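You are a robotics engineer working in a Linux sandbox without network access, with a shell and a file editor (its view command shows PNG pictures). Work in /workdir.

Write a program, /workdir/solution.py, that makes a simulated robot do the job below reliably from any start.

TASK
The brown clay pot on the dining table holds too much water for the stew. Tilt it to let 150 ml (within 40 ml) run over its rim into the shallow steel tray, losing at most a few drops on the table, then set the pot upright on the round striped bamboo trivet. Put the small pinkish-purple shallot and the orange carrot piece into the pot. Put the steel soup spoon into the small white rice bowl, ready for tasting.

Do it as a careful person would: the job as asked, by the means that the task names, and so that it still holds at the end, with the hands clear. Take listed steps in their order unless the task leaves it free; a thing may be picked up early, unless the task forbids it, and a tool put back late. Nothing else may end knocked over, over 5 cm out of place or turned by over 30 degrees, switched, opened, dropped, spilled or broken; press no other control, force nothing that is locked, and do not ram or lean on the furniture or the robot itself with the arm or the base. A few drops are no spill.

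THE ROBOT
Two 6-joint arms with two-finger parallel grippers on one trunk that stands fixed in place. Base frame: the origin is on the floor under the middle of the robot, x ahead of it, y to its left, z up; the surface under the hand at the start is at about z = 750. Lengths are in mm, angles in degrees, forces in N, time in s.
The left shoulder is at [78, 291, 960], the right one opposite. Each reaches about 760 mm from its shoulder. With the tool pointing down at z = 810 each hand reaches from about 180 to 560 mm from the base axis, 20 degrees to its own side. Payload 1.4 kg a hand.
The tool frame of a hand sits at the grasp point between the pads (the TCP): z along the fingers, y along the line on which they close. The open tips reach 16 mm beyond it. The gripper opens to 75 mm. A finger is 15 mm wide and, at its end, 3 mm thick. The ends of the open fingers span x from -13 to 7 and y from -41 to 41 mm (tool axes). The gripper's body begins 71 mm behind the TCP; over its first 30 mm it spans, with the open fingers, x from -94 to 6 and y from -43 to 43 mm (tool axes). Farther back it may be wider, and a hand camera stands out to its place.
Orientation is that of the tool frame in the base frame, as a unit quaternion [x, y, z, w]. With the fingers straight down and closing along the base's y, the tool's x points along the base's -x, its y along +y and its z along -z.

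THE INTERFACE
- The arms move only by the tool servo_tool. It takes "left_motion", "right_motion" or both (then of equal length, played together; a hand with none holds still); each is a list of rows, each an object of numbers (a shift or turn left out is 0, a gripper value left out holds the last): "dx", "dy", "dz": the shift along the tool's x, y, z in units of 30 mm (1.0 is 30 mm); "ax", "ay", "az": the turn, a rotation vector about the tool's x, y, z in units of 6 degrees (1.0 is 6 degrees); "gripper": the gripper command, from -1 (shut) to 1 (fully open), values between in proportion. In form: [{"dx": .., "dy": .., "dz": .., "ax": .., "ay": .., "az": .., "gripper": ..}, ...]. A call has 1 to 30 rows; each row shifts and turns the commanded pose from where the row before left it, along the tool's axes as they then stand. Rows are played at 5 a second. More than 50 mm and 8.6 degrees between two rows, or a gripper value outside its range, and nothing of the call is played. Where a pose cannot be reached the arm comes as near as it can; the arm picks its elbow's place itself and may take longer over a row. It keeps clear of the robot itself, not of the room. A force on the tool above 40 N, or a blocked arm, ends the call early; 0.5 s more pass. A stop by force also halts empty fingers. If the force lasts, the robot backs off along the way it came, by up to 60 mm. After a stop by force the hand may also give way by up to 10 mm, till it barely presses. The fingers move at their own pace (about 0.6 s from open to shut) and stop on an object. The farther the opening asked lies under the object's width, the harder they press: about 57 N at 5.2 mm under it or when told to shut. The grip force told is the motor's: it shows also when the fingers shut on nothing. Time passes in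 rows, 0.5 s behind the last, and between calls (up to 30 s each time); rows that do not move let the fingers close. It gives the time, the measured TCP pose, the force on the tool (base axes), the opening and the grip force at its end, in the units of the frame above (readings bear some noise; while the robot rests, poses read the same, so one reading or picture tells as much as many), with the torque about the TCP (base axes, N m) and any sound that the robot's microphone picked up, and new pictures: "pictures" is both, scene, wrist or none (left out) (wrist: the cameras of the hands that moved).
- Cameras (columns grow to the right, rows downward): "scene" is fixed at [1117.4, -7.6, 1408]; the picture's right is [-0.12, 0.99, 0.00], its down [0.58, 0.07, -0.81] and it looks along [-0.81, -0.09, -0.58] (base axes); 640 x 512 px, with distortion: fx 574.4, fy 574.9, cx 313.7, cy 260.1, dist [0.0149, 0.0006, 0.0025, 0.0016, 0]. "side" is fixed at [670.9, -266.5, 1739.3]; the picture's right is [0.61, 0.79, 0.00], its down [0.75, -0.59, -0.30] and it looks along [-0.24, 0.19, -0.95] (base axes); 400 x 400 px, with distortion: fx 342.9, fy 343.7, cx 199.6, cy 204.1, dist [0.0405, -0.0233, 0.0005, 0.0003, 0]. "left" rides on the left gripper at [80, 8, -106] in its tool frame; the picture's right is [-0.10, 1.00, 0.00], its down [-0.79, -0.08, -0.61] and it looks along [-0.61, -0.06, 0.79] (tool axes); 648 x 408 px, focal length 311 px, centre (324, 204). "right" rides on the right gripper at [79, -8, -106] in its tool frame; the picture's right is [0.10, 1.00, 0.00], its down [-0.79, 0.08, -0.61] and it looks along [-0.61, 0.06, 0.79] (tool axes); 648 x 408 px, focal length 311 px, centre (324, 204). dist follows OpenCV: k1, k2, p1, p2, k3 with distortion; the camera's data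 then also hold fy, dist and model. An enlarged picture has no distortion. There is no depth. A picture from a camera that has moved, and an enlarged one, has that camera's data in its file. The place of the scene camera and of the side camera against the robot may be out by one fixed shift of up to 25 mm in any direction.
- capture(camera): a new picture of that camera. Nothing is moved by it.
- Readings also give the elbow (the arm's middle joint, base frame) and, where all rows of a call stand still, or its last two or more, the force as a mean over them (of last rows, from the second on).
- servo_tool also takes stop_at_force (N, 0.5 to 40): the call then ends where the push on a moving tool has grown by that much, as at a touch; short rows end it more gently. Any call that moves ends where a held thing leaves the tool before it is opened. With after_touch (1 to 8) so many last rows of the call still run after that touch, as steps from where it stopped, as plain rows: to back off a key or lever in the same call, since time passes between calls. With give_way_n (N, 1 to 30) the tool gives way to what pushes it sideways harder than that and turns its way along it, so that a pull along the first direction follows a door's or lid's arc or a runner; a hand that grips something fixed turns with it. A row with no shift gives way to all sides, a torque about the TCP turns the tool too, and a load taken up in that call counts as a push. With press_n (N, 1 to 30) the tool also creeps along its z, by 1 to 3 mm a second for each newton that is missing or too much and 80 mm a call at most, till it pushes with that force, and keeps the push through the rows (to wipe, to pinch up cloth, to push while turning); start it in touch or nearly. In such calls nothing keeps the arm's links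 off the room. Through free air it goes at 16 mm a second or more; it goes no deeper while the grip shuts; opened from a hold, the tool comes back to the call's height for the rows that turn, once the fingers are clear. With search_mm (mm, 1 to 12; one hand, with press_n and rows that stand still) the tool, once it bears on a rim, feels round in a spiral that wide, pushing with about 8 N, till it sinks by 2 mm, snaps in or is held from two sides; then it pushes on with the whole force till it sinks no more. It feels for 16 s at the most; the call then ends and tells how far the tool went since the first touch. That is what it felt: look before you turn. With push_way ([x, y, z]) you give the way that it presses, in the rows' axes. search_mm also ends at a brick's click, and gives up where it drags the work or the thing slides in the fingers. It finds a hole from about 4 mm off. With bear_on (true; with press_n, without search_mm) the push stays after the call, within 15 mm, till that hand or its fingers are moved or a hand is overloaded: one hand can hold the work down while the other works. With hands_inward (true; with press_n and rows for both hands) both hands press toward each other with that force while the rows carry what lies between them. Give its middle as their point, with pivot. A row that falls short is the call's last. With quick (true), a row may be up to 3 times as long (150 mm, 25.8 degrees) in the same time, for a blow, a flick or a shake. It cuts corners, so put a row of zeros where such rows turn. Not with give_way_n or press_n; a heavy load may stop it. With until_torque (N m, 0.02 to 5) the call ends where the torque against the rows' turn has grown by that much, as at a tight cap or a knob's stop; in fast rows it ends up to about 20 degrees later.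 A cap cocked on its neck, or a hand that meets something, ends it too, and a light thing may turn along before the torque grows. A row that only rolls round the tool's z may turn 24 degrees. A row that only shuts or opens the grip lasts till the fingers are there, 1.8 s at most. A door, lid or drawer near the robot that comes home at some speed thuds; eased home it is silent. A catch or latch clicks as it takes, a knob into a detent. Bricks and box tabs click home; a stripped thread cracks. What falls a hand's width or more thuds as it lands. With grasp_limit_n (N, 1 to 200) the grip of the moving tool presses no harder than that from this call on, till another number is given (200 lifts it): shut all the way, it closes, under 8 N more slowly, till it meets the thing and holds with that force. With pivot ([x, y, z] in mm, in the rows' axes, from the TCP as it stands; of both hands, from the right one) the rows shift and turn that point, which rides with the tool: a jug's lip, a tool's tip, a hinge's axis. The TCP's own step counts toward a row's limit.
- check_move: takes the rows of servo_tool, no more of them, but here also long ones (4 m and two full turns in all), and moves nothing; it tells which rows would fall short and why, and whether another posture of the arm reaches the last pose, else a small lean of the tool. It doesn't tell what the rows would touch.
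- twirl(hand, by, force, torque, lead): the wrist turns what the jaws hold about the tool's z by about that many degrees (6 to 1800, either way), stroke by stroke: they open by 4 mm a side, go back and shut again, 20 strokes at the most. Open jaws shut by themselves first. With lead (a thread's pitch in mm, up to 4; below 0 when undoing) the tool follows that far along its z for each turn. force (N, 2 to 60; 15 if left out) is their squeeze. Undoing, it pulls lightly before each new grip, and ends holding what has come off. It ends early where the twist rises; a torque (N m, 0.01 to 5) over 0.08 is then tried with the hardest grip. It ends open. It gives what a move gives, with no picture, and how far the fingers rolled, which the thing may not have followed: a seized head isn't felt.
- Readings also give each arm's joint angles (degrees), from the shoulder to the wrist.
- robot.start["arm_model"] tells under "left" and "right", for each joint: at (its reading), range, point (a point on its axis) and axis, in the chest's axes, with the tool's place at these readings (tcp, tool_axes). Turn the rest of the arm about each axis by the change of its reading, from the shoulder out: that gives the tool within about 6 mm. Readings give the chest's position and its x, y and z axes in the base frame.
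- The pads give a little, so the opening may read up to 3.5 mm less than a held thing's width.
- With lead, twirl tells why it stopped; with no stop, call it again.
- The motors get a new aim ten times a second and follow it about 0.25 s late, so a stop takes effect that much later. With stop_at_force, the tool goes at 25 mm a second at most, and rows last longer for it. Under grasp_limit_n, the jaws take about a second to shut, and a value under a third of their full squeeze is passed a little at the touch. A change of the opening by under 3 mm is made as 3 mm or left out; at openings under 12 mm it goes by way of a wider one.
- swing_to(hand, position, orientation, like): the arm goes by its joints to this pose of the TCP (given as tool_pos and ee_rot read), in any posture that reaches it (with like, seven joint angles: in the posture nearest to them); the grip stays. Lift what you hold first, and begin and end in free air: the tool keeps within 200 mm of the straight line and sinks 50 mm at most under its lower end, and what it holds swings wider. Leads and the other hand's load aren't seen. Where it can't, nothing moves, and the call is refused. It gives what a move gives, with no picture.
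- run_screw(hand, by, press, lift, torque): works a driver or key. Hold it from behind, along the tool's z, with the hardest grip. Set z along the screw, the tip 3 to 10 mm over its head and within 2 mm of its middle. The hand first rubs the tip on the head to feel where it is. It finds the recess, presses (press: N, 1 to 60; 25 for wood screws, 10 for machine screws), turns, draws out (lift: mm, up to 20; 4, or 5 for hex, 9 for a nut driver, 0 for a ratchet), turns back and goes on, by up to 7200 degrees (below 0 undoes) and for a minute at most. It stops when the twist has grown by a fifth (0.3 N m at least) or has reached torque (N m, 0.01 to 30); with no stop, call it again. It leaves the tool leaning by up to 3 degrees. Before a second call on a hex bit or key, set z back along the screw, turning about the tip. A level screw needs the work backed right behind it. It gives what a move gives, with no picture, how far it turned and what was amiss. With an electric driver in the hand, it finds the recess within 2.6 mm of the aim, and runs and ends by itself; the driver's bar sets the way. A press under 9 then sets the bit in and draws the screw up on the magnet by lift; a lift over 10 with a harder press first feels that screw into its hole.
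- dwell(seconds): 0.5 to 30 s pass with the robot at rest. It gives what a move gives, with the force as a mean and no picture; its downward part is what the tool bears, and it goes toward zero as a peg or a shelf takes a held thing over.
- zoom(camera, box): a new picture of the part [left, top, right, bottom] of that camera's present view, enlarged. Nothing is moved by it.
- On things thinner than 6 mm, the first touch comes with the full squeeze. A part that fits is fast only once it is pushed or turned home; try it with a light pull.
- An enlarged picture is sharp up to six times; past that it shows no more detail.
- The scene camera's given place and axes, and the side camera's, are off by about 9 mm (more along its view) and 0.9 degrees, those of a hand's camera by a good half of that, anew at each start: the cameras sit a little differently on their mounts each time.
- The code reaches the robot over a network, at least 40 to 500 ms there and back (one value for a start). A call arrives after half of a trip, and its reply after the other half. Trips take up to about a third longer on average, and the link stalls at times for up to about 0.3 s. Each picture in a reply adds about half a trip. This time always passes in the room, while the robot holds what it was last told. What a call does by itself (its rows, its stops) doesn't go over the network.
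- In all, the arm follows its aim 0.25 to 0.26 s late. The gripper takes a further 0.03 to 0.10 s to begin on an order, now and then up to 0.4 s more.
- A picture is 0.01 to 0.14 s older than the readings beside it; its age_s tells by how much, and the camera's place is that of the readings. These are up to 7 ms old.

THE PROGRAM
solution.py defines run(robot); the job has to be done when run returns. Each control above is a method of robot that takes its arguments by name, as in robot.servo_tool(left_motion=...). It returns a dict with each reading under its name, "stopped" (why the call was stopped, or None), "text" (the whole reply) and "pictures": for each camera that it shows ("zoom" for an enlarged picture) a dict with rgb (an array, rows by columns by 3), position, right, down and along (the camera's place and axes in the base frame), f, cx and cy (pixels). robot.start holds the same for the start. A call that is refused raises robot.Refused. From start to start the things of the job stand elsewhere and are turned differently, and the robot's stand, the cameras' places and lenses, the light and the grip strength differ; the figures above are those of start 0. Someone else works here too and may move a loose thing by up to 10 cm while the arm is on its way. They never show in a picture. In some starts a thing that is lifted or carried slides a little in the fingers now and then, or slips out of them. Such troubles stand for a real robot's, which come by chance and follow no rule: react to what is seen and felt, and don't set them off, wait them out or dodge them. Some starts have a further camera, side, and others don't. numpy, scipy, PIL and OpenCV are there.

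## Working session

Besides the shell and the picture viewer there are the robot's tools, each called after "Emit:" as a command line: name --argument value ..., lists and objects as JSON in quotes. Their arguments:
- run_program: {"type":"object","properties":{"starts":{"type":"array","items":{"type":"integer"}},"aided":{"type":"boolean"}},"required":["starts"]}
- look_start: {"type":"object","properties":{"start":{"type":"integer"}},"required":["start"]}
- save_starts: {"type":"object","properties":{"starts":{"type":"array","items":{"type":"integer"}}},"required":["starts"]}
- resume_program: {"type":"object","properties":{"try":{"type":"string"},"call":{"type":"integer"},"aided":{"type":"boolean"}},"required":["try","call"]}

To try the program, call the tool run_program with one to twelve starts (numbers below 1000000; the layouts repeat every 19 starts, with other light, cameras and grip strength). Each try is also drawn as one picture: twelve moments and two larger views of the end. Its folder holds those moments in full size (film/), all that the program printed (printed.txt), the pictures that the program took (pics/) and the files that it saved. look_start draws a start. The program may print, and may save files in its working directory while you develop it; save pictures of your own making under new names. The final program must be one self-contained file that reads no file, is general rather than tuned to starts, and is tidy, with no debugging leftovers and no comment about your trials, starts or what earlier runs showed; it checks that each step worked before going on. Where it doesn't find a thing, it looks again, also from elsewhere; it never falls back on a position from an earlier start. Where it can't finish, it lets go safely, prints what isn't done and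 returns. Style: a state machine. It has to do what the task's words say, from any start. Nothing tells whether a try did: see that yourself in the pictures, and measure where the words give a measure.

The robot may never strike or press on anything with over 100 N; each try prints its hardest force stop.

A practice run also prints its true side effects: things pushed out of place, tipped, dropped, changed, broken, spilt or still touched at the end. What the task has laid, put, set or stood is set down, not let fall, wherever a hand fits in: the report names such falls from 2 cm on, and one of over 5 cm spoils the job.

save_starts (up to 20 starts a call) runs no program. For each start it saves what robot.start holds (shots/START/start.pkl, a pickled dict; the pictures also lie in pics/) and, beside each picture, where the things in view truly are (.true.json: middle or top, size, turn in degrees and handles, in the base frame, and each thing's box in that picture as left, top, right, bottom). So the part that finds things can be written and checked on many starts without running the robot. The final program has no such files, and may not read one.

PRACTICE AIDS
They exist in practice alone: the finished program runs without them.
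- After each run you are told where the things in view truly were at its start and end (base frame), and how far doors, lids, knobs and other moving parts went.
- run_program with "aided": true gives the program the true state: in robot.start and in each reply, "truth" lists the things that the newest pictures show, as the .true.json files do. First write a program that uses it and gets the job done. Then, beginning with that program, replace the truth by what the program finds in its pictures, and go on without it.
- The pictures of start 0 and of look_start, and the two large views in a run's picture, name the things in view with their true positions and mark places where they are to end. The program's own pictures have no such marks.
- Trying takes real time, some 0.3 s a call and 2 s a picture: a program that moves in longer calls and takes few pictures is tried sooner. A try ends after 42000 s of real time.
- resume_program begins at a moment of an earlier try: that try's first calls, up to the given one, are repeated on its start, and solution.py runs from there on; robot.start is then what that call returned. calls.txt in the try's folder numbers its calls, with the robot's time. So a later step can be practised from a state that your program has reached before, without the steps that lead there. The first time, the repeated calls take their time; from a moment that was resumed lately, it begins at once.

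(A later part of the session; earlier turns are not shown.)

```bash
cd /workdir/dev; cat src/37_food.py src/39_water.py; cat build.py ed.py lib.py devhead.py
```

```text
HANDLE_NEAR, HANDLE_FAR, HANDLE_HALF, HANDLE_DROP = 77.0, 107.0, 28.0, 10.0


def handle_turn(view, pot):
    """By how much the pot's frame must turn for x to point at a handle, and how clear that is."""
    turns = np.arange(0, 360, 3.0)

    def colours(xs, ys):
        points = np.einsum("tij,pj->tpi", spin("z", turns)[:, :3, :3], patch(xs, ys))
        return view.colours(carry(raised(pot, -HANDLE_DROP), points))

    out, across = np.linspace(HANDLE_NEAR + 10, HANDLE_FAR - 5, 4), np.linspace(-20, 20, 6)
    top = colours(out, across)
    tint = (ramp(top[..., 1], 3, 9) * ramp(hue_of(top), 60, 48)).mean(1)
    end = contrast(colours([HANDLE_FAR - 5], across), colours([HANDLE_FAR + 5], across)).mean(1)
    sides = [contrast(colours(out, [s * (HANDLE_HALF - 5)]), colours(out, [s * (HANDLE_HALF + 6)])).mean(1)
             for s in (-1, 1)]
    score = (tint * np.cbrt(end * sides[0] * sides[1])).reshape(2, -1).mean(0)
    best = turns[np.argmax(score)]
    return best, score.max() - score[np.abs(wrap(turns[:len(score)] - best, 180)) > 35].max()


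def orange(lab):
    return (chroma_of(lab) > 41) & (np.abs(hue_of(lab) - 64) < 20) & (lab[..., 0] > 28)


def pink(lab):
    return (lab[..., 1] > 14) & (np.abs(hue_of(lab) + 2) < 22)


@dataclass(frozen=True, eq=False)
class Food:
    name: str
    length: float
    width: float
    tint: Callable

    def sightings(self, view, floor, faded=1.0):
        """Poses (x along its length) at which it seems to lie on a floor of that height."""
        tinted = self.tint(view.lab / np.float32([1, faded, faded]))
        mask = cv2.morphologyEx(tinted.astype(np.uint8), cv2.MORPH_OPEN, np.ones((3, 3)))
        count, labels, stats, _ = cv2.connectedComponentsWithStats(mask)
        found = []
        for label in np.nonzero(stats[1:, cv2.CC_STAT_AREA] > 25)[0] + 1:
            spots = cv2.findNonZero((labels == label).astype(np.uint8))
            filled = cv2.fillConvexPoly(np.zeros_like(mask), cv2.convexHull(spots), 1)
            rays = view.ray(cv2.findNonZero(filled)[:, 0])
            weight = (rays @ view.frame[:3, 2]) ** 3
            ray = unit(weight @ rays)
            distance = (floor + self.width / 2 - view.frame[2, 3]) / min(ray[2], -0.2)
            spread, axes = np.linalg.eigh(np.cov(rays.T, aweights=weight))
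            width, length = 3.7 * distance * np.sqrt(spread[1:])
            axis = axes[:, 2] - ray * axes[2, 2] / min(ray[2], -0.2)
            solid = len(spots) / len(rays)
            if solid > 0.7 and 0.55 < width / self.width < 1.35 and 0.55 < length / self.length < 1.4:
                misfit = abs(width / self.width - 1) + abs(length / self.length - 1) + 1 - solid
                found.append((shift(place(view.frame) + distance * ray) @ spin("z", heading(axis)), misfit))
        return [pose for pose, _ in sorted(found, key=lambda item: item[1])]


SHALLOT = Food("shallot", 30.0, 27.5, pink)
CARROT = Food("carrot piece", 47.0, 25.0, orange)
# ----------------------------------------------------------------------------
# The water, in the pot's frame.
# ----------------------------------------------------------------------------

POT_INSIDE, POT_FLOOR, POT_CORNER = 71.3, -56.0, 9.0
POT_OUTSIDE, POT_FOOT = 74.5, 10.0
ROW_TIME = 0.2
WEIR_FLOW = 2.3             # ml a second at one degree beyond the brim


def pot_columns(size=3.0):
    """The inside of the pot as upright columns: the foot of each, and the ml in 1 mm of one."""
    grid = patch(*[np.arange(-72 + size / 2, 72, size)] * 2)
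    out = np.hypot(grid[:, 0], grid[:, 1])
    into_corner = np.clip(out - POT_INSIDE + POT_CORNER, 0, POT_CORNER)
    grid[:, 2] = POT_FLOOR + POT_CORNER - np.sqrt(POT_CORNER ** 2 - into_corner ** 2)
    feet = grid[out < POT_INSIDE]
    return feet, np.pi * POT_INSIDE ** 2 / len(feet) / 1000


COLUMNS, COLUMN_ML = pot_columns()


def depths(level, up):
    """The depth in each column under a surface that meets the pot's axis at that level."""
    return np.maximum(level - COLUMNS[:, :2] @ up[:2] / up[2] - COLUMNS[:, 2], 0)


def volume_under(level, up=UP):
    return depths(level, up).sum() * COLUMN_ML


def level_for(volume, up=UP):
    return optimize.brentq(lambda level: volume_under(level, up) - volume, -200, 200, xtol=0.01)


def water_middle(volume, up):
    depth = depths(level_for(volume, up), up)
    return depth @ (COLUMNS + np.outer(depth / 2, UP)) / depth.sum()


TILTS = np.arange(-5.0, 75.0)
BRIMS = np.array([volume_under(-POT_INSIDE * slope, np.array([-slope, 0, 1])) for slope in np.tan(np.radians(TILTS))])


def brim_tilt(volume):
    """The tilt at which that many ml stand up to the lip."""
    return np.interp(-volume, -BRIMS, TILTS)


def volumes_left(volume, tilts):
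    """The ml that remain after each row of tilts. The lip is a weir that widens as the water rises."""
    left = []
    for tilt in tilts:
        for _ in range(4):
            volume -= WEIR_FLOW * max(tilt - brim_tilt(volume), 0) ** 2 * ROW_TIME / 4
        left.append(volume)
    return np.array(left)


def pour_tilts(start, volume, keep):
    """Rows of tilts for one pour that leaves keep ml. It is brisk, since a slow dribble sprays."""
    def tilts(peak):
        return np.r_[start + (peak - start) * eased(10), np.full(3, peak), peak + (start - peak) * eased(8)]

    return tilts(optimize.brentq(lambda peak: volumes_left(volume, tilts(peak))[-1] - keep, start, 70, xtol=0.02))


def waterline(view, pot):
    """Points where the deep red of the far wall turns grey under water."""
    eye = carry(inverse(pot), place(view.frame))
    around, heights = np.arange(0, 360, 2.0), np.arange(-1.0, POT_FLOOR + 3, -0.25)
    facing = unit(eye * [1, 1, 0] - ring(around, POT_INSIDE))
    around = around[(facing * ring(around)).sum(-1) < -0.35]
    wall = view.colours(carry(pot, ring(around[:, None], POT_INSIDE, heights)))
    rich = saturation_of(wall)
    above = slid(ndimage.minimum_filter1d(np.nan_to_num(rich, nan=0), 5, axis=1), -6)
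    below = slid(ndimage.maximum_filter1d(np.nan_to_num(rich, nan=1), 9, axis=1), 8)
    evidence = ramp(above - below, 0.04, 0.3) * ramp(below, 0.42, 0.28)
    points = []
    for angle, colours, row in zip(around, wall, evidence):
        peak = int(np.argmax(ndimage.uniform_filter1d(row, 5)))
        first = max(peak - 8, 0)
        change = np.linalg.norm(np.diff(colours[first:peak + 9], axis=0), axis=-1) ** 4
        if row[peak] > 0.3 and change.sum() > 0:
            edge = first + 0.5 + np.average(np.arange(len(change)), weights=change)
            points.append(ring(angle, POT_INSIDE, heights[0] - 0.25 * edge))
    return np.reshape(points, (-1, 3))


def water_seen(view, pot, up=UP):
    """The ml in the pot by the waterline in a picture; None if it is unclear."""
    levels = waterline(view, pot) @ up / up[2]
    if len(levels) < 15:
        return None
    middle = levels[np.argmax((np.abs(levels - levels[:, None]) < 1.5).sum(1))]
    agreeing = levels[np.abs(levels - middle) < 2.5]
    return volume_under(np.median(agreeing), up) if len(agreeing) > max(12, len(levels) / 2) else None


def surface_seen(view, pot, volume, up):
    """Which way is up in the pot, by the waterline of a known volume; None if it is unclear."""
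    points = waterline(view, pot)
    if len(points) < 25:
        return None

    def misfit(slope):
        normal = unit(np.r_[slope, 1])
        return points @ normal / normal[2] - level_for(volume, normal)

    slope = up[:2] / up[2]
    for scale in (2.0, 0.5):
        slope = optimize.least_squares(misfit, slope, bounds=(-1.5, 1.5), loss="cauchy", f_scale=scale).x
    return unit(np.r_[slope, 1]) if np.mean(np.abs(misfit(slope)) < 0.8) > 0.7 else None
import sys,glob,re
parts=[open(f).read().strip('\n') for f in sorted(glob.glob('/workdir/dev/src/*.py'))]
s='\n\n\n'.join(parts)+'\n'
if sys.argv[1]=='final':
    s=''.join(l for l in s.splitlines(True) if '#DEV' not in l)
else:
    s+=open('/workdir/dev/devhead.py').read()
    for f in sys.argv[2:]: s+='\n'+open('/workdir/dev/'+f).read()
compile(s,'solution.py','exec'); open('/workdir/solution.py','w').write(s); print(len(s.splitlines()),'lines')
def sub(f,a,b,n=1):
    s=open('/workdir/dev/src/'+f).read(); assert s.count(a)>=1,(f,a); assert n is None or s.count(a)==n,(f,a,s.count(a)); open('/workdir/dev/src/'+f,'w').write(s.replace(a,b))
def between(f,a,b,new):
    s=open('/workdir/dev/src/'+f).read(); i=s.index(a); j=s.index(b,i); open('/workdir/dev/src/'+f,'w').write(s[:i]+new+s[j:])
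import glob as _g
from util import *
np.set_printoptions(precision=2,suppress=True,linewidth=170)
for _f in sorted(_g.glob('/workdir/dev/src/*.py')): exec(compile(open(_f).read(),_f,'exec'))
def dots(img,view,X,col=(0,255,0),s=1,r=1):
    for u in view.pixel(X).reshape(-1,2):
        if np.isfinite(u).all() and abs(u).max()<5000: cv2.circle(img,tuple(np.round((u+0.5)*s-0.5).astype(int).tolist()),r,col,-1)
    return img
def tr(p,n):
    for t in p.get('truth') or []:
        if t['name']==n: return t
KINDS={'clay pot':POT,'rice bowl':BOWL,'bamboo trivet':TRIVET,'steel tray':TRAY,'soup spoon':SPOON}
def true_pose(t,kind): return shift(t['centre'][:2]+[TABLE+kind.height])@spin('z',t['yaw'])
def in_view(v,kind,P):
    u=v.pixel(carry(P,kind.outline.points)); H,W=v.lab.shape[:2]
    return np.mean((u[:,0]>0)&(u[:,0]<W)&(u[:,1]>0)&(u[:,1]<H))
def hand_view(picture, read, hand, mount, width):
    """A hand camera's picture, placed by the hand's true pose, with the fingers blanked."""
    view = View(picture)
    view.frame = hand @ mount @ inverse(read) @ view.frame
    for body in (*on_both_fingers(FINGER_HULL, width), PALM_HULL):
        view.hide(carry(hand, body))
    return view

def note(*a): pass
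def view_of(p,blank=True):
    v=View(p); c=p['tag']
    if c in SIGN:
        H=p['hand'][c]; v.frame=H@p['eye'][c]
        if blank:
            for body in (*on_both_fingers(FINGER_HULL,p['width'][c]),PALM_HULL): v.hide(carry(H,body))
    else: v.frame=p['correction'][c]@v.frame
    return v
def small(p,w=420): return cv2.resize(p['rgb'],(w,int(w*p['rgb'].shape[0]/p['rgb'].shape[1])),interpolation=cv2.INTER_AREA)


import pickle, time
np.set_printoptions(precision=1,suppress=True,linewidth=200)
TRUTH={}; LOG=[]; NOW=[0.0,0]; JOB=[None]
def note(*a):
    f=lambda x: f'{x:.2f}' if isinstance(x,(float,np.floating)) else ('['+' '.join(map(f,x))+']' if isinstance(x,(list,tuple)) else str(x))
    line=f'{NOW[0]:.1f} #{NOW[1]} '+' '.join(map(f,a)); LOG.append(line)
    with open('log.txt','a') as o: o.write(line+'\n')
class Spy:
    def __init__(s,r): s.r=r; s.start=r.start; s.Refused=r.Refused
    def __getattr__(s,name):
        def call(**kw):
            o=getattr(s.r,name)(**kw); NOW[1]+=1; NOW[0]=o.get('time_s',NOW[0]); j=JOB[0]
            if o.get('truth'): TRUTH.update({t['name']:t for t in o['truth']})
            if o.get('stopped'): note('STOPPED',o['stopped'],o['text'][:300])
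            if name=='servo_tool':
                sd='left' if 'left_motion' in kw else 'right'
                note('   .',sd,np.array(o[sd+'_tool_pos']),'F',np.array(o[sd+'_wrist_force']),'w',o[sd+'_width'],o[sd+'_grip_force'],[l for l in o['text'].split('\n') if l and not l.startswith(('left','right','chest','time'))] or '')
            for k,p in (o.get('pictures') or {}).items():
                cam=kw.get('camera',k)
                d=dict(p,tag=cam,truth=o.get('truth'),hand={a.side:a.hand for a in j.arms},eye={a.side:a.eye for a in j.arms},width={a.side:a.width for a in j.arms},
                       hold=j.hold,held=j.held and j.held.name,side=j.arm.side,things={k_.name:v for k_,v in j.things.items()},correction={c.name:c.correction for c in j.cameras},t=NOW[0])
                d['rgb']=cv2.imencode('.png',p['rgb'])[1]
                pickle.dump(d,open(f'p{NOW[1]:03d}_{"z" if k=="zoom" else ""}{cam}.pkl','wb'))
                if o.get('truth'): note('      truth',[(t['name'][:9],t['centre'],t['yaw'],t.get('tilt')) for t in o['truth'] if t['name'] in WATCH])
            return o
        return call
WATCH=()
def run(robot):
    job=Job(Spy(robot)); JOB[0]=job
    setup(job,robot)
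    job.run()
def setup(job,robot): pass
```

```bash
cd /workdir; ls runs | tail -30; grep -h 'zoomed.* tray' runs/014*/log.txt runs/015*/log.txt | awk '{print $4, $(NF-1), $NF}' | sort -k3 -n | awk '{printf "%s/%s/%s  ", substr($1,1,2),$2,$3} END {print ""}'
```

```text
012_start406
012_start413
012_start414
012_start415
013_start414
014_start418
014_start419
014_start422
014_start426
014_start427
014_start428
014_start429
014_start430
014_start431
014_start433
014_start435
014_start436
015_start427
015_start429
015_start433
015_start437
015_start439
015_start440
015_start442
015_start443
015_start444
015_start445
015_start449
015_start451
016_start8
si/0.33/0.15  sc/0.32/0.20  sc/0.37/0.27  sc/0.38/0.30  sc/0.33/0.31  sc/0.34/0.32  sc/0.37/0.34  sc/0.35/0.38  si/0.38/0.38  si/0.39/0.39  sc/0.36/0.42  si/0.30/0.42  si/0.33/0.48  sc/0.46/0.55  sc/0.39/0.56  sc/0.51/0.60  sc/0.46/0.63  si/0.64/0.64  si/0.46/0.65  sc/0.49/0.68  sc/0.51/0.69  sc/0.56/0.71  sc/0.56/0.72  sc/0.56/0.72  si/0.59/0.73  si/0.59/0.74  sc/0.57/0.75  sc/0.56/0.76  sc/0.60/0.78  sc/0.80/0.83  si/0.68/0.83  sc/0.80/0.86  sc/0.73/0.92  sc/0.80/0.92  sc/0.83/0.92  sc/0.80/0.93  sc/0.67/0.94  sc/0.74/0.94  sc/0.74/0.94  sc/0.75/0.94  sc/0.75/0.94  sc/0.78/0.94  sc/0.84/0.94  sc/0.84/0.94  sc/0.72/0.95  sc/0.74/0.95  sc/0.75/0.95  sc/0.76/0.95  sc/0.77/0.95  sc/0.79/0.95  sc/0.83/0.95  sc/0.53/0.96  sc/0.76/0.96  sc/0.77/0.96  sc/0.77/0.96  sc/0.80/0.96  sc/0.82/0.96  sc/0.84/0.96  sc/0.84/0.96  sc/0.75/0.97  sc/0.75/0.97  sc/0.75/0.97  sc/0.80/0.97  sc/0.80/0.97  sc/0.81/0.97  sc/0.84/0.97  si/0.78/0.97  sc/0.74/0.98  sc/0.77/0.98  sc/0.78/0.98  sc/0.79/0.98  sc/0.80/0.98  sc/0.83/0.98  sc/0.84/0.98  sc/0.76/0.99  sc/0.81/0.99  sc/0.84/0.99  sc/0.78/1.00  sc/0.80/1.00  
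```

```bash
cd /workdir; grep -v -e '   \. ' -e truth runs/015_start437/log.txt | cut -c1-170 | grep -v -e moved -e align | head -120
```

```text
0.0 #0 STATE survey
7.2 #4 zoomed scene pot [516.  -20.3 810.4] -0.00 0.83 0.99
7.2 #6 zoomed side pot [531.2 -21.5 809.9] -0.00 0.56 1.00
7.2 #8 zoomed scene tray [ 401.2 -316.1  766.6] 114.89 0.75 0.97
7.2 #10 zoomed scene trivet [320.6 137.9 756.6] -0.00 0.70 0.83
7.2 #12 zoomed scene rice bowl [548.5 185.2 811.4] -0.00 0.81 0.94
7.2 #14 zoomed scene pot [516.  -20.3 810. ] -0.00 0.83 0.99
7.2 #16 zoomed scene spoon [341.1 -63.1 756.7] -44.44 0.64 0.73
7.2 #17 zoomed scene spoon [ 415.5 -111.6  759.6] 158.43 0.51 0.38
7.2 #18 zoomed scene spoon [ 465.  -421.8  759.6] 32.84 0.50 0.44
7.2 #20 zoomed side spoon [344.7 -65.  754.7] -44.33 0.71 1.00
7.2 #20 STATE take_pot
7.2 #22 zoomed scene pot [516.1 -20.3 810.1] -0.00 0.83 0.99
7.2 #22 pot plan 0.27
26.6 #24 look pot [539.3  -2.5 821.7] 0.95 0.40
28.6 #26 look pot [537.8 -10.9 810.8] 0.99 0.67
28.6 #27 room [-20.3  -8.6   1.4] 0.13 0.99
28.6 #27 water {'scene': np.float64(491.1948622369467), 'side': np.float64(463.8107009383549), 'hand': np.float64(493.11067313731905)}
32.6 #29 at rim [-0.   1.2  0.9] 0.69
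35.3 #30 closed 2.70
35.3 #30 STATE lift_pot
38.4 #31 STATE level_pot
38.4 #32 hold [ -7.4 -70.3  -9.6] [ 3.4  0.  -0. ] 0.98 2.70
38.4 #33 room [-2.9  0.9 -5.3] 1.59 0.89
38.4 #33 watch [539.  -13.2 795.8] 1.57 {'scene': 506, 'hand': 517}
42.0 #34 STATE carry_to_tray
42.0 #36 zoomed scene tray [ 420.6 -308.4  765.9] 114.90 0.74 0.98
42.0 #36 direction 210.00 -84.90 -0.12
42.0 #36 carry [0 -137.76] -0.18
47.6 #37 STOPPED stopped in row 16 (right hand): the held thing left the tool; the commanded pose is now the measured one time_s: 47.6
left_tool_pos: [230.6, 507.0, 996.7]
left_ee_rot: [-0.421, 0.903, 0.042, 0.076]
left_wrist_force: [0.1, -0.6, 0.2]
left_torque: [0.01, 0.0, -0.01]
left_width: 75.0
left_grip_force: 0.1
left_joint angles: [-50.0, -0.4, 0.0, 100.3, 70.1, 90.7, 0.0]
left_elbow: [71.9, 314.2, 1224.0]
right_
48.8 #38 TROUBLE the right arm was stopped: stopped in row 16 (right hand): the held thing left the tool; the commanded pose is now the measured one
48.8 #38 STATE recover
49.9 #39 TROUBLE the pot has slipped out of the fingers
49.9 #39 STATE recover
49.9 #39 STATE survey
55.8 #42 zoomed scene tray [ 421.4 -307.5  766.6] 114.91 0.73 0.92
55.8 #44 zoomed scene trivet [340.4 146.3 756.1] -0.00 0.70 0.83
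55.8 #46 zoomed scene rice bowl [568.7 193.8 811.4] -0.00 0.81 0.95
55.8 #48 zoomed scene pot [527.1 -61.1 811.6] -0.00 0.80 0.98
55.8 #50 zoomed scene spoon [ 486.3 -412.5  760.4] 33.01 0.52 0.42
55.8 #51 zoomed scene spoon [ 319.4 -287.   760.1] 114.71 0.48 0.35
55.8 #52 zoomed scene spoon [ 437.6 -435.8  757.5] -163.21 0.48 0.38
55.8 #54 zoomed side spoon [364.8 -56.2 754.9] -44.31 0.72 1.00
55.8 #54 STATE take_pot
55.8 #56 zoomed scene pot [526.9 -61.1 811.5] -0.00 0.80 0.98
55.8 #56 pot plan 0.31
72.2 #58 look pot [528.  -62.9 808.6] 0.97 0.61
72.2 #59 room [-1.6  1.5  1.8] 0.16 0.97
76.1 #61 at rim [-0.6  1.2  0.2] 0.71
78.8 #62 closed 2.70
78.8 #62 STATE lift_pot
81.9 #63 STATE level_pot
81.9 #64 hold [ -6.9 -70.4 -12.3] [ 3.1  0.7 -0. ] 0.98 2.70
81.9 #65 room [-1.5  0.9 -2.8] 1.19 0.84
81.9 #65 watch [528.9 -64.5 796.6] 1.17 {'scene': 490, 'hand': 493}
85.3 #66 STATE carry_to_tray
85.3 #68 zoomed scene tray [ 422.1 -309.9  765.9] 114.85 0.67 0.94
85.3 #68 direction 210.00 -84.85 -0.06
85.3 #68 carry [0 -106.09] -0.15
90.5 #69 STOPPED stopped in row 13 (right hand): the held thing left the tool; the commanded pose is now the measured one time_s: 90.5
left_tool_pos: [230.5, 507.0, 996.6]
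left_ee_rot: [-0.421, 0.903, 0.042, 0.076]
left_wrist_force: [0.6, -0.3, -0.4]
left_torque: [0.02, 0.0, 0.0]
left_width: 75.0
left_grip_force: 0.0
left_joint angles: [-50.1, -0.4, 0.0, 100.3, 70.1, 90.7, -0.1]
left_elbow: [71.9, 314.2, 1224.0]
right_
91.7 #70 TROUBLE the right arm was stopped: stopped in row 13 (right hand): the held thing left the tool; the commanded pose is now the measured one
91.7 #70 STATE recover
92.8 #71 TROUBLE the pot has slipped out of the fingers
92.8 #71 STATE recover
92.8 #71 STATE survey
98.3 #74 zoomed scene tray [ 421.2 -310.   766.5] 115.80 0.60 0.78
98.3 #76 zoomed scene trivet [340.8 144.8 755.3] -0.00 0.69 0.84
98.3 #78 zoomed scene rice bowl [570.4 192.3 811.5] -0.00 0.81 0.95
98.3 #80 zoomed scene pot [ 516.8 -127.5  810.8] -0.00 0.80 0.97
98.3 #82 zoomed scene spoon [353.9 -48.1 754.6] -43.24 0.58 0.56
98.3 #83 zoomed scene spoon [ 486.6 -415.1  758.8] 34.31 0.51 0.40
98.3 #84 zoomed scene spoon [ 437.9 -438.7  757.3] -162.46 0.47 0.38
98.3 #86 zoomed side spoon [365.3 -56.6 750.9] -44.24 0.71 1.00
98.3 #86 STATE take_pot
98.3 #88 zoomed scene pot [ 516.8 -127.5  810.8] -0.00 0.80 0.97
98.3 #88 pot plan 0.31
114.5 #90 look pot [ 518.7 -128.9  807. ] 0.94 0.69
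114.5 #91 room [-1.8  1.   1.1] 0.03 0.97
118.6 #93 at rim [-0.2 -1.5  1.4] 0.73
121.1 #94 closed 2.70
121.1 #94 STATE lift_pot
124.2 #95 STATE level_pot
124.2 #96 hold [ -5.4 -70.1 -15.6] [ 2.9  0.6 -0. ] 1.00 2.70
124.2 #97 room [ 2.3  1.7 -2.8] 0.73 0.65
124.2 #97 watch [ 519.1 -127.6  801.5] 0.74 {'scene': 504, 'hand': 482}
127.6 #98 STATE carry_to_tray
127.6 #100 zoomed scene tray [220.8 239.1 773.7] 94.20 0.56 0.72
127.6 #101 zoomed scene tray [ 422.1 -312.   765.6] 115.56 0.53 0.96
127.6 #101 direction 210.00 -85.56 0.00
127.6 #101 carry [0 -66.81] -0.12
132.6 #102 STOPPED stopped in row 8 (right hand): the held thing left the tool; the commanded pose is now the measured one time_s: 132.6
left_tool_pos: [230.5, 507.0, 996.6]
left_ee_rot: [-0.421, 0.903, 0.042, 0.076]
left_wrist_force: [-0.5, 0.2, -0.1]
left_torque: [-0.01, -0.05, 0.0]
left_width: 75.0
left_grip_force: 0.0
left_joint angles: [-50.1, -0.4, 0.0, 100.3, 70.1, 90.7, -0.1]
left_elbow: [71.9, 314.2, 1224.0]
ri
133.7 #103 TROUBLE the right arm was stopped: stopped in row 8 (right hand): the held thing left the tool; the commanded pose is now the measured one
133.7 #103 STATE recover
```

```bash
cd /workdir; grep -v -e '   \. ' -e truth -e '^left' -e '^ri' runs/015_start437/log.txt | cut -c1-170 | grep -v -e moved | sed -n '/^133.7 #103 STATE recover/,$p' | head -90
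```

```text
133.7 #103 STATE recover
134.8 #104 TROUBLE the pot has slipped out of the fingers
134.8 #104 STATE recover
134.8 #104 STATE survey
140.2 #107 zoomed scene tray [220.  239.  773.2] 94.22 0.56 0.72
140.2 #108 zoomed scene tray [ 423.3 -311.5  767.2] 115.59 0.51 0.69
140.2 #109 zoomed scene tray [ 191.4 -390.7  762.3] 89.91 0.51 0.60
140.2 #111 zoomed side tray [ 429.3 -313.1  773.2] 116.62 0.68 0.83
140.2 #113 zoomed scene trivet [343.1 143.8 755.7] -0.00 0.69 0.84
140.2 #115 zoomed scene rice bowl [572.1 191.3 811.4] 0.00 0.81 0.94
140.2 #117 zoomed scene pot [407.3 146.8 807.1] -0.00 0.71 0.70
140.2 #118 zoomed scene pot [ 499.  -171.8  793.2] 0.01 0.56 0.55
140.2 #120 zoomed side pot [ 519.9 -161.4  803.6] -0.00 0.57 0.93
140.2 #122 zoomed scene spoon [364.1 -57.  756.4] -44.63 0.66 0.78
140.2 #122 STATE take_pot
140.2 #124 zoomed scene pot [407.2 146.8 807. ] -0.00 0.71 0.70
140.2 #125 zoomed scene pot [ 497.3 -173.1  790.6] 0.01 0.55 0.57
140.2 #126 zoomed scene pot [ 484.6 -180.   798.2] 0.02 0.33 0.47
140.2 #128 zoomed side pot [ 518.2 -159.7  804.5] -0.01 0.56 1.00
140.2 #128 pot plan 0.33
160.9 #130 look pot [ 519.9 -160.4  819.6] 0.95 0.57
160.9 #130 align right [8.  3.9 9.6] 74.00
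160.9 #131 room [-15.9  -9.5 -12.9] 1.88 0.56
165.0 #133 at rim [-8.5 -1.5 14.6] 0.51
169.6 #135 closed 3.10
169.6 #135 STATE lift_pot
172.7 #136 STATE level_pot
172.7 #137 hold [-12.6 -69.7  -5.1] [-7.4  0.4 -0. ] 0.98 2.70
172.7 #138 room [15.6 12.  -3.2] 3.79 0.59
172.7 #138 align right [0.  0.  3.2] 0.10
172.7 #138 watch [ 515.6 -164.1  812. ] 3.80 {'scene': 491, 'hand': 491}
176.2 #139 STATE carry_to_tray
176.2 #141 zoomed scene tray [222.  247.5 767. ] 94.18 0.57 0.75
176.2 #141 direction 0.00 85.82 -37.54
176.2 #141 STATE pass_pot
176.2 #143 zoomed scene spoon [379.7 -47.7 756.1] -44.91 0.68 0.84
176.2 #143 carry [0 15.69] 0.13
181.6 #145 hold [-13.1 -70.2  -4.3] [ 0.1  0.1 -0. ] 1.00 2.70
181.6 #146 room [15.4 11.3 -1.5] 0.36 0.66
181.6 #146 align right [-0.3  0.2  1.5] 0.30
181.6 #146 watch [ 521.2 -161.6  809.6] 0.45 {'scene': 488, 'hand': 480}
190.2 #149 STATE take_pot
190.2 #151 zoomed scene pot [ 536.3 -148.5  812.2] -0.00 0.72 0.85
190.2 #151 pot plan -1.68
193.5 #153 look pot [ 518.9 -161.1  809.5] 0.92 0.76
193.5 #153 align right [ 0.2 -0.2 -0.5] 0.10
193.5 #154 room [16.8 12.2  1.5] 0.10 0.86
198.3 #156 at rim [-1.4  0.1 -0.5] 0.76
200.7 #157 closed 2.90
200.7 #157 STATE lift_pot
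203.9 #158 STATE level_pot
203.9 #159 hold [ -7.3  69.3 -10.3] [-3.   0.3  0. ] 0.98 2.70
203.9 #160 room [-0.7 -0.3 -2.1] 1.21 0.78
203.9 #160 align right [-0.1 -0.3  2.1] 0.10
203.9 #160 watch [ 518.3 -161.9  796.6] 1.20 {'scene': 508, 'hand': 517}
207.4 #161 STATE carry_to_tray
207.4 #163 zoomed scene tray [214.9 236.  770.5] 94.23 0.56 0.71
207.4 #164 zoomed scene tray [ 202.1 -125.7  767.7] 90.17 0.49 0.68
207.4 #165 zoomed scene tray [ 202.3 -182.4  768.2] 90.47 0.46 0.55
207.4 #167 zoomed side tray [ 420.1 -320.2  772.6] 117.37 0.46 0.65
207.4 #168 zoomed side tray [535.8 433.9 766.8] 78.20 0.33 0.15
207.4 #169 zoomed side tray [ 472.4 -339.2  765.3] 27.49 0.33 0.48
207.4 #169 direction 170.00 75.82 -0.20
207.4 #169 carry [0 70.41] -0.12
218.4 #171 hold [-8.1 70.  -9. ] [-0.1 -0.3  0. ] 1.00 2.70
218.4 #172 room [11.7 -1.4 -5.4] 1.54 0.48
218.4 #172 align right [ 0.4 -2.2  0. ] 3.90
218.4 #172 plumb 2.31 1.48 2.12
218.4 #173 confirm tray [10.4  0.9 -0.8] 0.53
218.4 #173 STATE pour
223.0 #175 hold [-8.3 70.3 -8.8] [ 0. -0. -0.] 1.00 2.70
223.0 #175 align right [-0.4  0.5  0. ] 0.50
223.0 #175 plumb 11.47 11.96 11.54
226.8 #176 STOPPED stopped in row 8 (right hand): the arm was blocked; the commanded pose is now the measured one time_s: 226.8
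r
227.9 #177 TROUBLE the right arm was stopped: stopped in row 8 (right hand): the arm was blocked; the commanded pose is now the measured one
227.9 #177 STATE recover
229.6 #178 STOPPED stopped in row 1 (right hand): the arm was blocked; the commanded pose is now the measured one time_s: 229.6
230.8 #179 TROUBLE the right arm was stopped: stopped in row 1 (right hand): the arm was blocked; the commanded pose is now the measured one
230.8 #179 STATE recover
231.8 #180 STATE level_pot
231.8 #181 hold [-8.6 70.3 -8.8] [ 0.3  0.1 -0. ] 0.98 2.70
231.8 #182 room [-1.6 -1.2 -6.4] 14.13 0.62
231.8 #182 align right [-0.   0.2  6.4] 0.60
231.8 #182 watch [276.  215.9 793.2] 14.17 {'scene': 489, 'hand': 489}
236.2 #183 STATE carry_to_tray
236.2 #185 zoomed scene tray [ 413.  -319.5  766.4] 116.54 0.72 0.95
236.2 #185 direction 160.00 43.46 -0.51
236.2 #185 carry [0 -10.36] -0.04
244.3 #187 hold [-3.2 69.1 -5. ] [-0.5 -0.7  0. ] 1.00 2.70
```

```bash
cd /workdir; cat dev/util.py | head -50; for d in runs/014_* runs/015_*; do echo -n "$(basename $d) "; sed -n '/STATE take_spoon/,/closed/p' $d/log.txt | grep -e 'zoomed.*spoon' -e 'look spoon' | awk '{$1="";$2=""; printf "%s |", $0} END {print ""}' | cut -c1-260; done
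```

```text
import pickle, json, numpy as np, cv2, glob, os
def load(s): return pickle.load(open(f'/workdir/shots/{s}/start.pkl','rb'))
def truth(s):
    T={}
    for f in glob.glob(f'/workdir/shots/{s}/pics/*.true.json'):
        for t in json.load(open(f))['things']: T[t['name']]=t
    return T
def montage(ims, cols, path, scale=1.0, labels=None):
    ims=[np.ascontiguousarray(i) for i in ims]
    if scale!=1: ims=[cv2.resize(i,None,fx=scale,fy=scale,interpolation=cv2.INTER_AREA if scale<1 else cv2.INTER_CUBIC) for i in ims]
    h=max(i.shape[0] for i in ims); w=max(i.shape[1] for i in ims)
    rows=(len(ims)+cols-1)//cols
    M=np.zeros((rows*h,cols*w,3),np.uint8)
    for k,i in enumerate(ims):
        if i.ndim==2: i=np.dstack([i]*3)
        r,c=divmod(k,cols); M[r*h:r*h+i.shape[0],c*w:c*w+i.shape[1]]=i
        if labels is not None:
            cv2.putText(M,str(labels[k]),(c*w+4,r*h+16),cv2.FONT_HERSHEY_SIMPLEX,0.55,(0,0,0),3)
            cv2.putText(M,str(labels[k]),(c*w+4,r*h+16),cv2.FONT_HERSHEY_SIMPLEX,0.55,(0,255,0),1)
    cv2.imwrite(path,M[:,:,::-1])
def recs(run,pat='*'):
    return [dict(pickle.load(open(f,'rb')),file=os.path.basename(f)) for f in sorted(glob.glob(f'/workdir/runs/{run}*/p[0-9]*{pat}*.pkl'))]
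def pics(pat):
    P=[dict(pickle.load(open(f,'rb')),file=f[14:-4]) for f in sorted(glob.glob(f'/workdir/runs/{pat}.pkl'))]
    for p in P:
        if p['rgb'].ndim<3: p['rgb']=cv2.imdecode(p['rgb'],1)
    return P
014_start418   zoomed scene spoon [363.4 -58.7 755. ] -43.07 0.69 0.78 |  look spoon [363.4 -63.2 765.6] 0.95 0.85 |
014_start419   zoomed scene spoon [300.2 60.2 757.7] -37.78 0.72 0.98 |  look spoon [298.1 52. 762.1] 0.98 0.81 |  zoomed scene spoon [275.4 73.4 760.9] -44.76 0.68 1.00 |  look spoon [270.6 67.1 763.7] 1.00 0.82 |
014_start422   zoomed scene spoon [299.3 -34.6 753.5] -123.25 0.75 1.00 |  look spoon [304.5 -50.2 765.1] 0.98 0.70 |
014_start426   zoomed scene spoon [ 245.7 -195.9 755.1] 90.10 0.79 1.00 |  look spoon [ 248.5 -207.1 769.8] 0.80 0.74 |
014_start427   zoomed scene spoon [302.1 57.3 755.2] 55.38 0.55 1.00 |  look spoon [293.4 47.5 761.7] 1.00 0.82 |
014_start428   zoomed scene spoon [283.8 47.5 753.4] 41.61 0.75 1.00 |  look spoon [293.9 41.3 763.7] 1.00 0.82 |
014_start429 
014_start430   zoomed scene spoon [304.1 64.6 756. ] -23.93 0.76 1.00 |  look spoon [305. 53.2 763.1] 0.93 0.76 |
014_start431   zoomed scene spoon [298.7 9.6 757. ] -60.52 0.77 0.89 |  look spoon [298.1 4.4 759.8] 0.98 0.84 |
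014_start433   zoomed scene spoon [251.1 -51.8 758.7] -31.39 0.75 0.98 |  look spoon [250.5 -57.3 759.1] 0.91 0.77 |
014_start435   zoomed scene spoon [293.8 16.1 743. ] -153.62 0.60 0.65 |  zoomed scene spoon [ 545.9 -316.4 762.4] 50.62 0.55 0.49 |  zoomed scene spoon [ 379.1 -390.4 762.7] -44.28 0.52 0.51 |  zoomed side spoon [300.3 30.1 754.4] -154.24 0.74 1.00 |  look spoon [301.7 28
014_start436   zoomed scene spoon [306.6 12.5 756.1] -160.62 0.76 1.00 |  look spoon [307.6 0.7 761.7] 1.00 0.75 |
015_start427   zoomed scene spoon [301.4 57.4 755.8] 55.32 0.55 1.00 |  look spoon [293.8 47.2 761.9] 1.00 0.83 |
015_start429   zoomed scene spoon [365.7 41.7 760.1] -6.15 0.75 1.00 |  look spoon [360.4 38.4 766. ] 0.96 0.83 |
015_start433   zoomed scene spoon [250. -52.4 757.8] -31.63 0.76 1.00 |  look spoon [248.6 -57.3 758.9] 0.98 0.83 |  zoomed scene spoon [252.5 -50.5 758.8] -25.76 0.74 1.00 |  look spoon [249.6 -56.6 759.6] 1.00 0.77 |  zoomed scene spoon [482.9 1. 755.3] 137.91 0.81 1.00 
015_start437   zoomed scene spoon [361.6 -60.3 755.1] -44.64 0.65 0.80 |  look spoon [363.8 -64.2 764. ] 0.96 0.85 |
015_start439   zoomed scene spoon [370.6 71.7 751.3] 133.36 0.80 1.00 |  look spoon [373.7 75.2 762.6] 1.00 0.77 |
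015_start440   zoomed scene spoon [385.6 1.8 750.7] 105.39 0.67 0.73 |  zoomed scene spoon [287.5 -67.7 758.7] 85.98 0.56 0.58 |  zoomed scene spoon [ 496.1 -151.1 758.9] 11.27 0.55 0.40 |  zoomed side spoon [392.3 -2.1 749.4] 105.95 0.73 1.00 |  look spoon [397.2 7.3 758.
015_start442   zoomed scene spoon [ 226. -120.4 758.7] -39.21 0.67 1.00 |  look spoon [ 226.5 -125.8 758.2] 1.00 0.70 |  zoomed scene spoon [431.6 -2.1 753.9] 129.34 0.74 1.00 |  look spoon [441.1 -14.8 766.5] 1.00 0.84 |
015_start443   zoomed scene spoon [214.8 -35.7 749.3] 69.84 0.71 0.93 |  zoomed scene spoon [214.8 -35.7 749.4] 69.79 0.71 0.93 |  zoomed scene spoon [214.7 -35.7 749.3] 69.69 0.71 0.93 |  zoomed scene spoon [214.8 -35.7 749.3] 69.79 0.71 0.93 |  zoomed scene spoon [214.8 
015_start444   zoomed scene spoon [ 376.1 -195.3 748.4] -145.85 0.61 0.87 |  look spoon [ 380.9 -182.8 760.2] 0.95 0.78 |  zoomed scene spoon [445.8 0.1 751.8] -163.87 0.73 0.91 |  look spoon [455.2 -0.4 763.2] 0.96 0.79 |
015_start445   zoomed scene spoon [ 245.5 -196.9 753.1] 90.98 0.80 1.00 |  look spoon [ 249.4 -205.2 772.6] 0.85 0.75 |
015_start449   zoomed scene spoon [297.5 66.8 750.8] -23.23 0.64 0.93 |  look spoon [303.3 57.6 762.4] 0.95 0.77 |
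015_start451   zoomed scene spoon [233.4 -14.2 755.6] 89.24 0.77 1.00 |  look spoon [232.5 -27.4 769.4] 1.00 0.83 |
```

```bash
cd /workdir/dev; cat t49.py; timeout 300 python3 t49.py 2>&1 | tail -32 | cut -c1-200; cat t20.py; grep -v -e truth -e '^left' -e '^ri' ../runs/015_start429/log.txt | cut -c1-200 | sed -n '/STATE lift_pot/,/STATE carry_to_tray/p' | head -40
```

```text
from lib import *
import re
R=[]
for d in sorted(glob.glob('/workdir/runs/01[245]_*')):
    log=open(d+'/log.txt').read().split('\n'); hold=None; water=490; st=''
    P={int(p['file'].split('/p')[1][:3]):p for p in pics(d[14:]+'/p*t') if p['held']=='pot'}
    if not P: continue
    for l in log:
        m=re.match(r'\S+ #(\d+) (.*)',l)
        if not m: continue
        n=int(m.group(1)); t=m.group(2)
        if t.startswith('STATE'): st=t[6:]
        if t.startswith('tilts'): water=340
        mv=re.match(r'moved (\w+) (\d+) short \[(.*?)\].*?q \[(.*?)\]',t)
        if mv and n+1 in P:
            p=P[n+1]; side=mv.group(1); sh=np.array(mv.group(3).split(),float); q=np.array(mv.group(4).split(),float)
            w=POT_WEIGHT+WATER_WEIGHT*water; pot=p['hand'][side]@p['hold']
            mid=POT_WEIGHT*-0.62*POT_HEIGHT*UP+WATER_WEIGHT*water*water_middle(water,pot[2,:3])
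            s=sag(side,q,w,carry(p['hold'],mid/w)); a=q+sh-s
            R.append((*apart(tool_at(side,a),tool_at(side,q)),np.abs(sh-s).max(),d[14:],n,st,(sh-s).round(1)))
for k in range(3):
    print(); 
    for r in sorted(R,key=lambda r:-r[k])[:6]: print(np.round(r[:3],1),*r[3:])
print()
for r in R:
    if (r[3],r[4]) in (('015_start429',28),('015_start429',36),('015_start437',174),('015_start437',170)): print(np.round(r[:3],1),*r[3:])

[87.8 14.8  7.3] 012_start415 29 lift_pot [-0.  -4.6 -2.3 -7.3 -1.7  2. ]
[87.  14.9  7.1] 012_start406 25 lift_pot [ 0.  -4.9 -2.4 -7.1 -0.7  1.6]
[86.2 14.6  6.3] 015_start429 28 lift_pot [-0.  -5.  -2.4 -6.3 -0.1 -2.1]
[85.9 15.1  7.1] 015_start444 26 lift_pot [-0.1 -4.6 -2.5 -7.1 -0.5  2.1]
[83.4 14.7  7.1] 014_start427 28 lift_pot [ 0.1 -3.9 -2.8 -7.1  2.  -2.1]
[82.7 12.3  5.3] 015_start437 174 pour [-0.  -4.4 -2.3 -5.3 -2.4  2. ]

[85.9 15.1  7.1] 015_start444 26 lift_pot [-0.1 -4.6 -2.5 -7.1 -0.5  2.1]
[87.  14.9  7.1] 012_start406 25 lift_pot [ 0.  -4.9 -2.4 -7.1 -0.7  1.6]
[87.8 14.8  7.3] 012_start415 29 lift_pot [-0.  -4.6 -2.3 -7.3 -1.7  2. ]
[83.4 14.7  7.1] 014_start427 28 lift_pot [ 0.1 -3.9 -2.8 -7.1  2.  -2.1]
[86.2 14.6  6.3] 015_start429 28 lift_pot [-0.  -5.  -2.4 -6.3 -0.1 -2.1]
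[82.  14.4  6.6] 015_start427 28 lift_pot [-0.  -4.  -2.8 -6.6  2.  -2.3]

[75.4 14.   7.6] 012_start406 31 carry_to_tray [ 0.1 -3.1 -2.5 -7.6 -2.4  2.3]
[42.  10.8  7.4] 012_start414 45 carry_to_tray [-0.1 -3.2  1.4 -7.4 -6.   3.1]
[87.8 14.8  7.3] 012_start415 29 lift_pot [-0.  -4.6 -2.3 -7.3 -1.7  2. ]
[85.9 15.1  7.1] 015_start444 26 lift_pot [-0.1 -4.6 -2.5 -7.1 -0.5  2.1]
[87.  14.9  7.1] 012_start406 25 lift_pot [ 0.  -4.9 -2.4 -7.1 -0.7  1.6]
[83.4 14.7  7.1] 014_start427 28 lift_pot [ 0.1 -3.9 -2.8 -7.1  2.  -2.1]

[86.2 14.6  6.3] 015_start429 28 lift_pot [-0.  -5.  -2.4 -6.3 -0.1 -2.1]
[66.5 10.5  4.7] 015_start437 170 carry_to_tray [-0.1 -2.8 -2.8 -4.1 -4.7  2.2]
[82.7 12.3  5.3] 015_start437 174 pour [-0.  -4.4 -2.3 -5.3 -2.4  2. ]
from lib import *
import time
class R: pass
for s in range(19):
    r=R(); r.start=load(s); T=truth(s)
    arms=[Arm(r,sd) for sd in ('right','left')]
    th={k:true_pose(T[n],k) for n,k in KINDS.items()}
    t=time.time(); arm,grip,lip=plan_pot_grip(arms,th,True); t1=time.time()-t
    lean=180-tilt_of(grip); oth=without(th,POT)
    m=pour_merits(arm,grip,lip,oth)
    pots=on_trivet(th[TRIVET]); sm=stand_merits(arm,pots,grip,without(oth,TRIVET))
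    A=raised(th[POT],33); B=pouring(th[TRAY],YAWS[m.argmax()],lip,0.); 
    t=time.time(); w1=plan_carry(arm,A,B,grip,oth); t2=time.time()-t
    if sm.max()>FEASIBLE: C=raised(pots[sm.argmax()],25); rel=''
    else:
        C=plan_pot_rest(arm,arms[1],grip,oth,place(th[POT])); a2,g2,_=plan_pot_grip(arms,{**th,POT:C},False); rel=f'RELAY {place(C)} {a2.side} {stand_merits(a2,pots,g2,without(oth,TRIVET)).max():.2f}'; C=raised(C,33)
    w2=plan_carry(arm,B,C,grip,oth)
    print(s,arm.side[0],f'ln {lean:.0f} lip {lip:.0f} lee {arm.leeway(th[POT]@grip):.0f} pour {m.max():.2f} rel {wrap(YAWS[m.argmax()]-yaw_of(th[TRAY]),180):.0f} stand {sm.max():.2f} rows {len(w1)} {len(w2)} t {t1:.1f} {t2:.1f}',rel,end=' | ')
    c0=place(th[POT]); th[POT]=pots[sm.argmax()]
    arms[1].joints=joints_for('left',plan_vantage(arms[1],place(th[BOWL])-40*UP,115.,th)[2])
    items={F:shift(T[F.name]['centre'])@spin('z',T[F.name]['yaw']) for F in (SHALLOT,CARROT)}
    for F in (SHALLOT,CARROT):
        g,w=plan_food_grip(arms[1],F,items,th); fb=finger_body(food_opening(F))
        print(f'{w:.2f} z{g[:2,2].round(2)} in {min(room_in_bowl(g@shift([0,0,-b]),fb,th[BOWL]) for b in (20,35,50)):.0f}/{room_in_bowl(g,fb,th[BOWL]):.0f} lee {min(arms[1].leeway(g),arms[1].leeway(backed(g))):.0f}',end=' ')
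        d,w=plan_food_drop(arms[1],F,items,th); items[F]=d; print(f'drop {w:.2f}',end=' ')
    a,g=plan_spoon_grip(arms,th); oth=without(th,SPOON); lay=plan_spoon_lay(a,g,oth)[1]
    print('|',a.side[0],f'{180-tilt_of(g):.0f} {g[2,1]:.2f} {spoon_take_merits(a,th[SPOON],g,oth):.2f} {lay:.2f}',end=' ')
    if lay<FEASIBLE:
        t=time.time(); th[SPOON]=plan_spoon_rest(a,arms[1],g,oth,c0); a,g=plan_spoon_grip(arms,th); print(place(th[SPOON]),a.side,f'{spoon_take_merits(a,th[SPOON],g,oth):.2f} {plan_spoon_lay(a,g,oth)[1]:.2f} t {time.time()-t:.1f}',end='')
    print()
28.2 #27 STATE lift_pot
31.1 #28    . right [499.3   1.6 825.6] F [  5.4   2.6 -12.8] w 2.70 52.90 
31.1 #28 moved right 11 short [-0.  -1.1  0.2  1.4 -0.3  0.2] miss [-4.2 -1.4  7.6] q [ 32.  49.  71.  39.  69. -66.]
31.1 #28 STATE level_pot
31.1 #29 hold [ -4.4 -69.6  -9.7] [ 3.5 -0.3  0. ] 0.96 2.70
31.1 #30 room [-3.3  2.6 -4.1] 1.42 0.81
31.1 #30 align right [-0.8  0.7  4.1] 0.70
31.1 #30 watch [568.2  -7.8 796.1] 1.36 {'scene': 504, 'hand': 514}
34.4 #31 STOPPED stopped in row 6 (right hand): the arm was blocked; the commanded pose is now the measured one time_s: 34.4
34.4 #31    . right [483.   -8.4 816. ] F [-2.  -1.2 -2.6] w 2.70 52.50 [stops so far: 1 stopped in row 6 (right hand): the arm was blocked; the commanded pose is now the measured one]
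35.3 #32 TROUBLE the right arm was stopped: stopped in row 6 (right hand): the arm was blocked; the commanded pose is now the measured one
35.3 #32 STATE recover
36.3 #33    . right [488.2  -6.4 818.7] F [-4.2 -1.  -9.2] w 2.70 53.00 [stops so far: 1]
36.3 #33 STATE level_pot
36.3 #34 hold [ -4.7 -69.9  -8.9] [-0.1 -0.8  0. ] 0.96 2.70
36.3 #35 room [-0.8  2.6 -0.3] 3.95 0.80
36.3 #35 align right [ 0.4 -0.1  0.3] 0.60
36.3 #35 watch [556.3 -16.1 787.1] 4.09 {'scene': 402, 'hand': 604}
39.0 #36    . right [492.2  -2.7 843.2] F [  8.2   4.  -10.3] w 2.70 53.40 [stops so far: 1]
39.0 #36 moved right 6 short [-0.2 -0.9  0.3  1.3 -0.4  0. ] miss [-3.7 -3.4  5.3] q [ 33.  45.  74.  39.  71. -65.]
39.0 #36 STATE carry_to_tray
```

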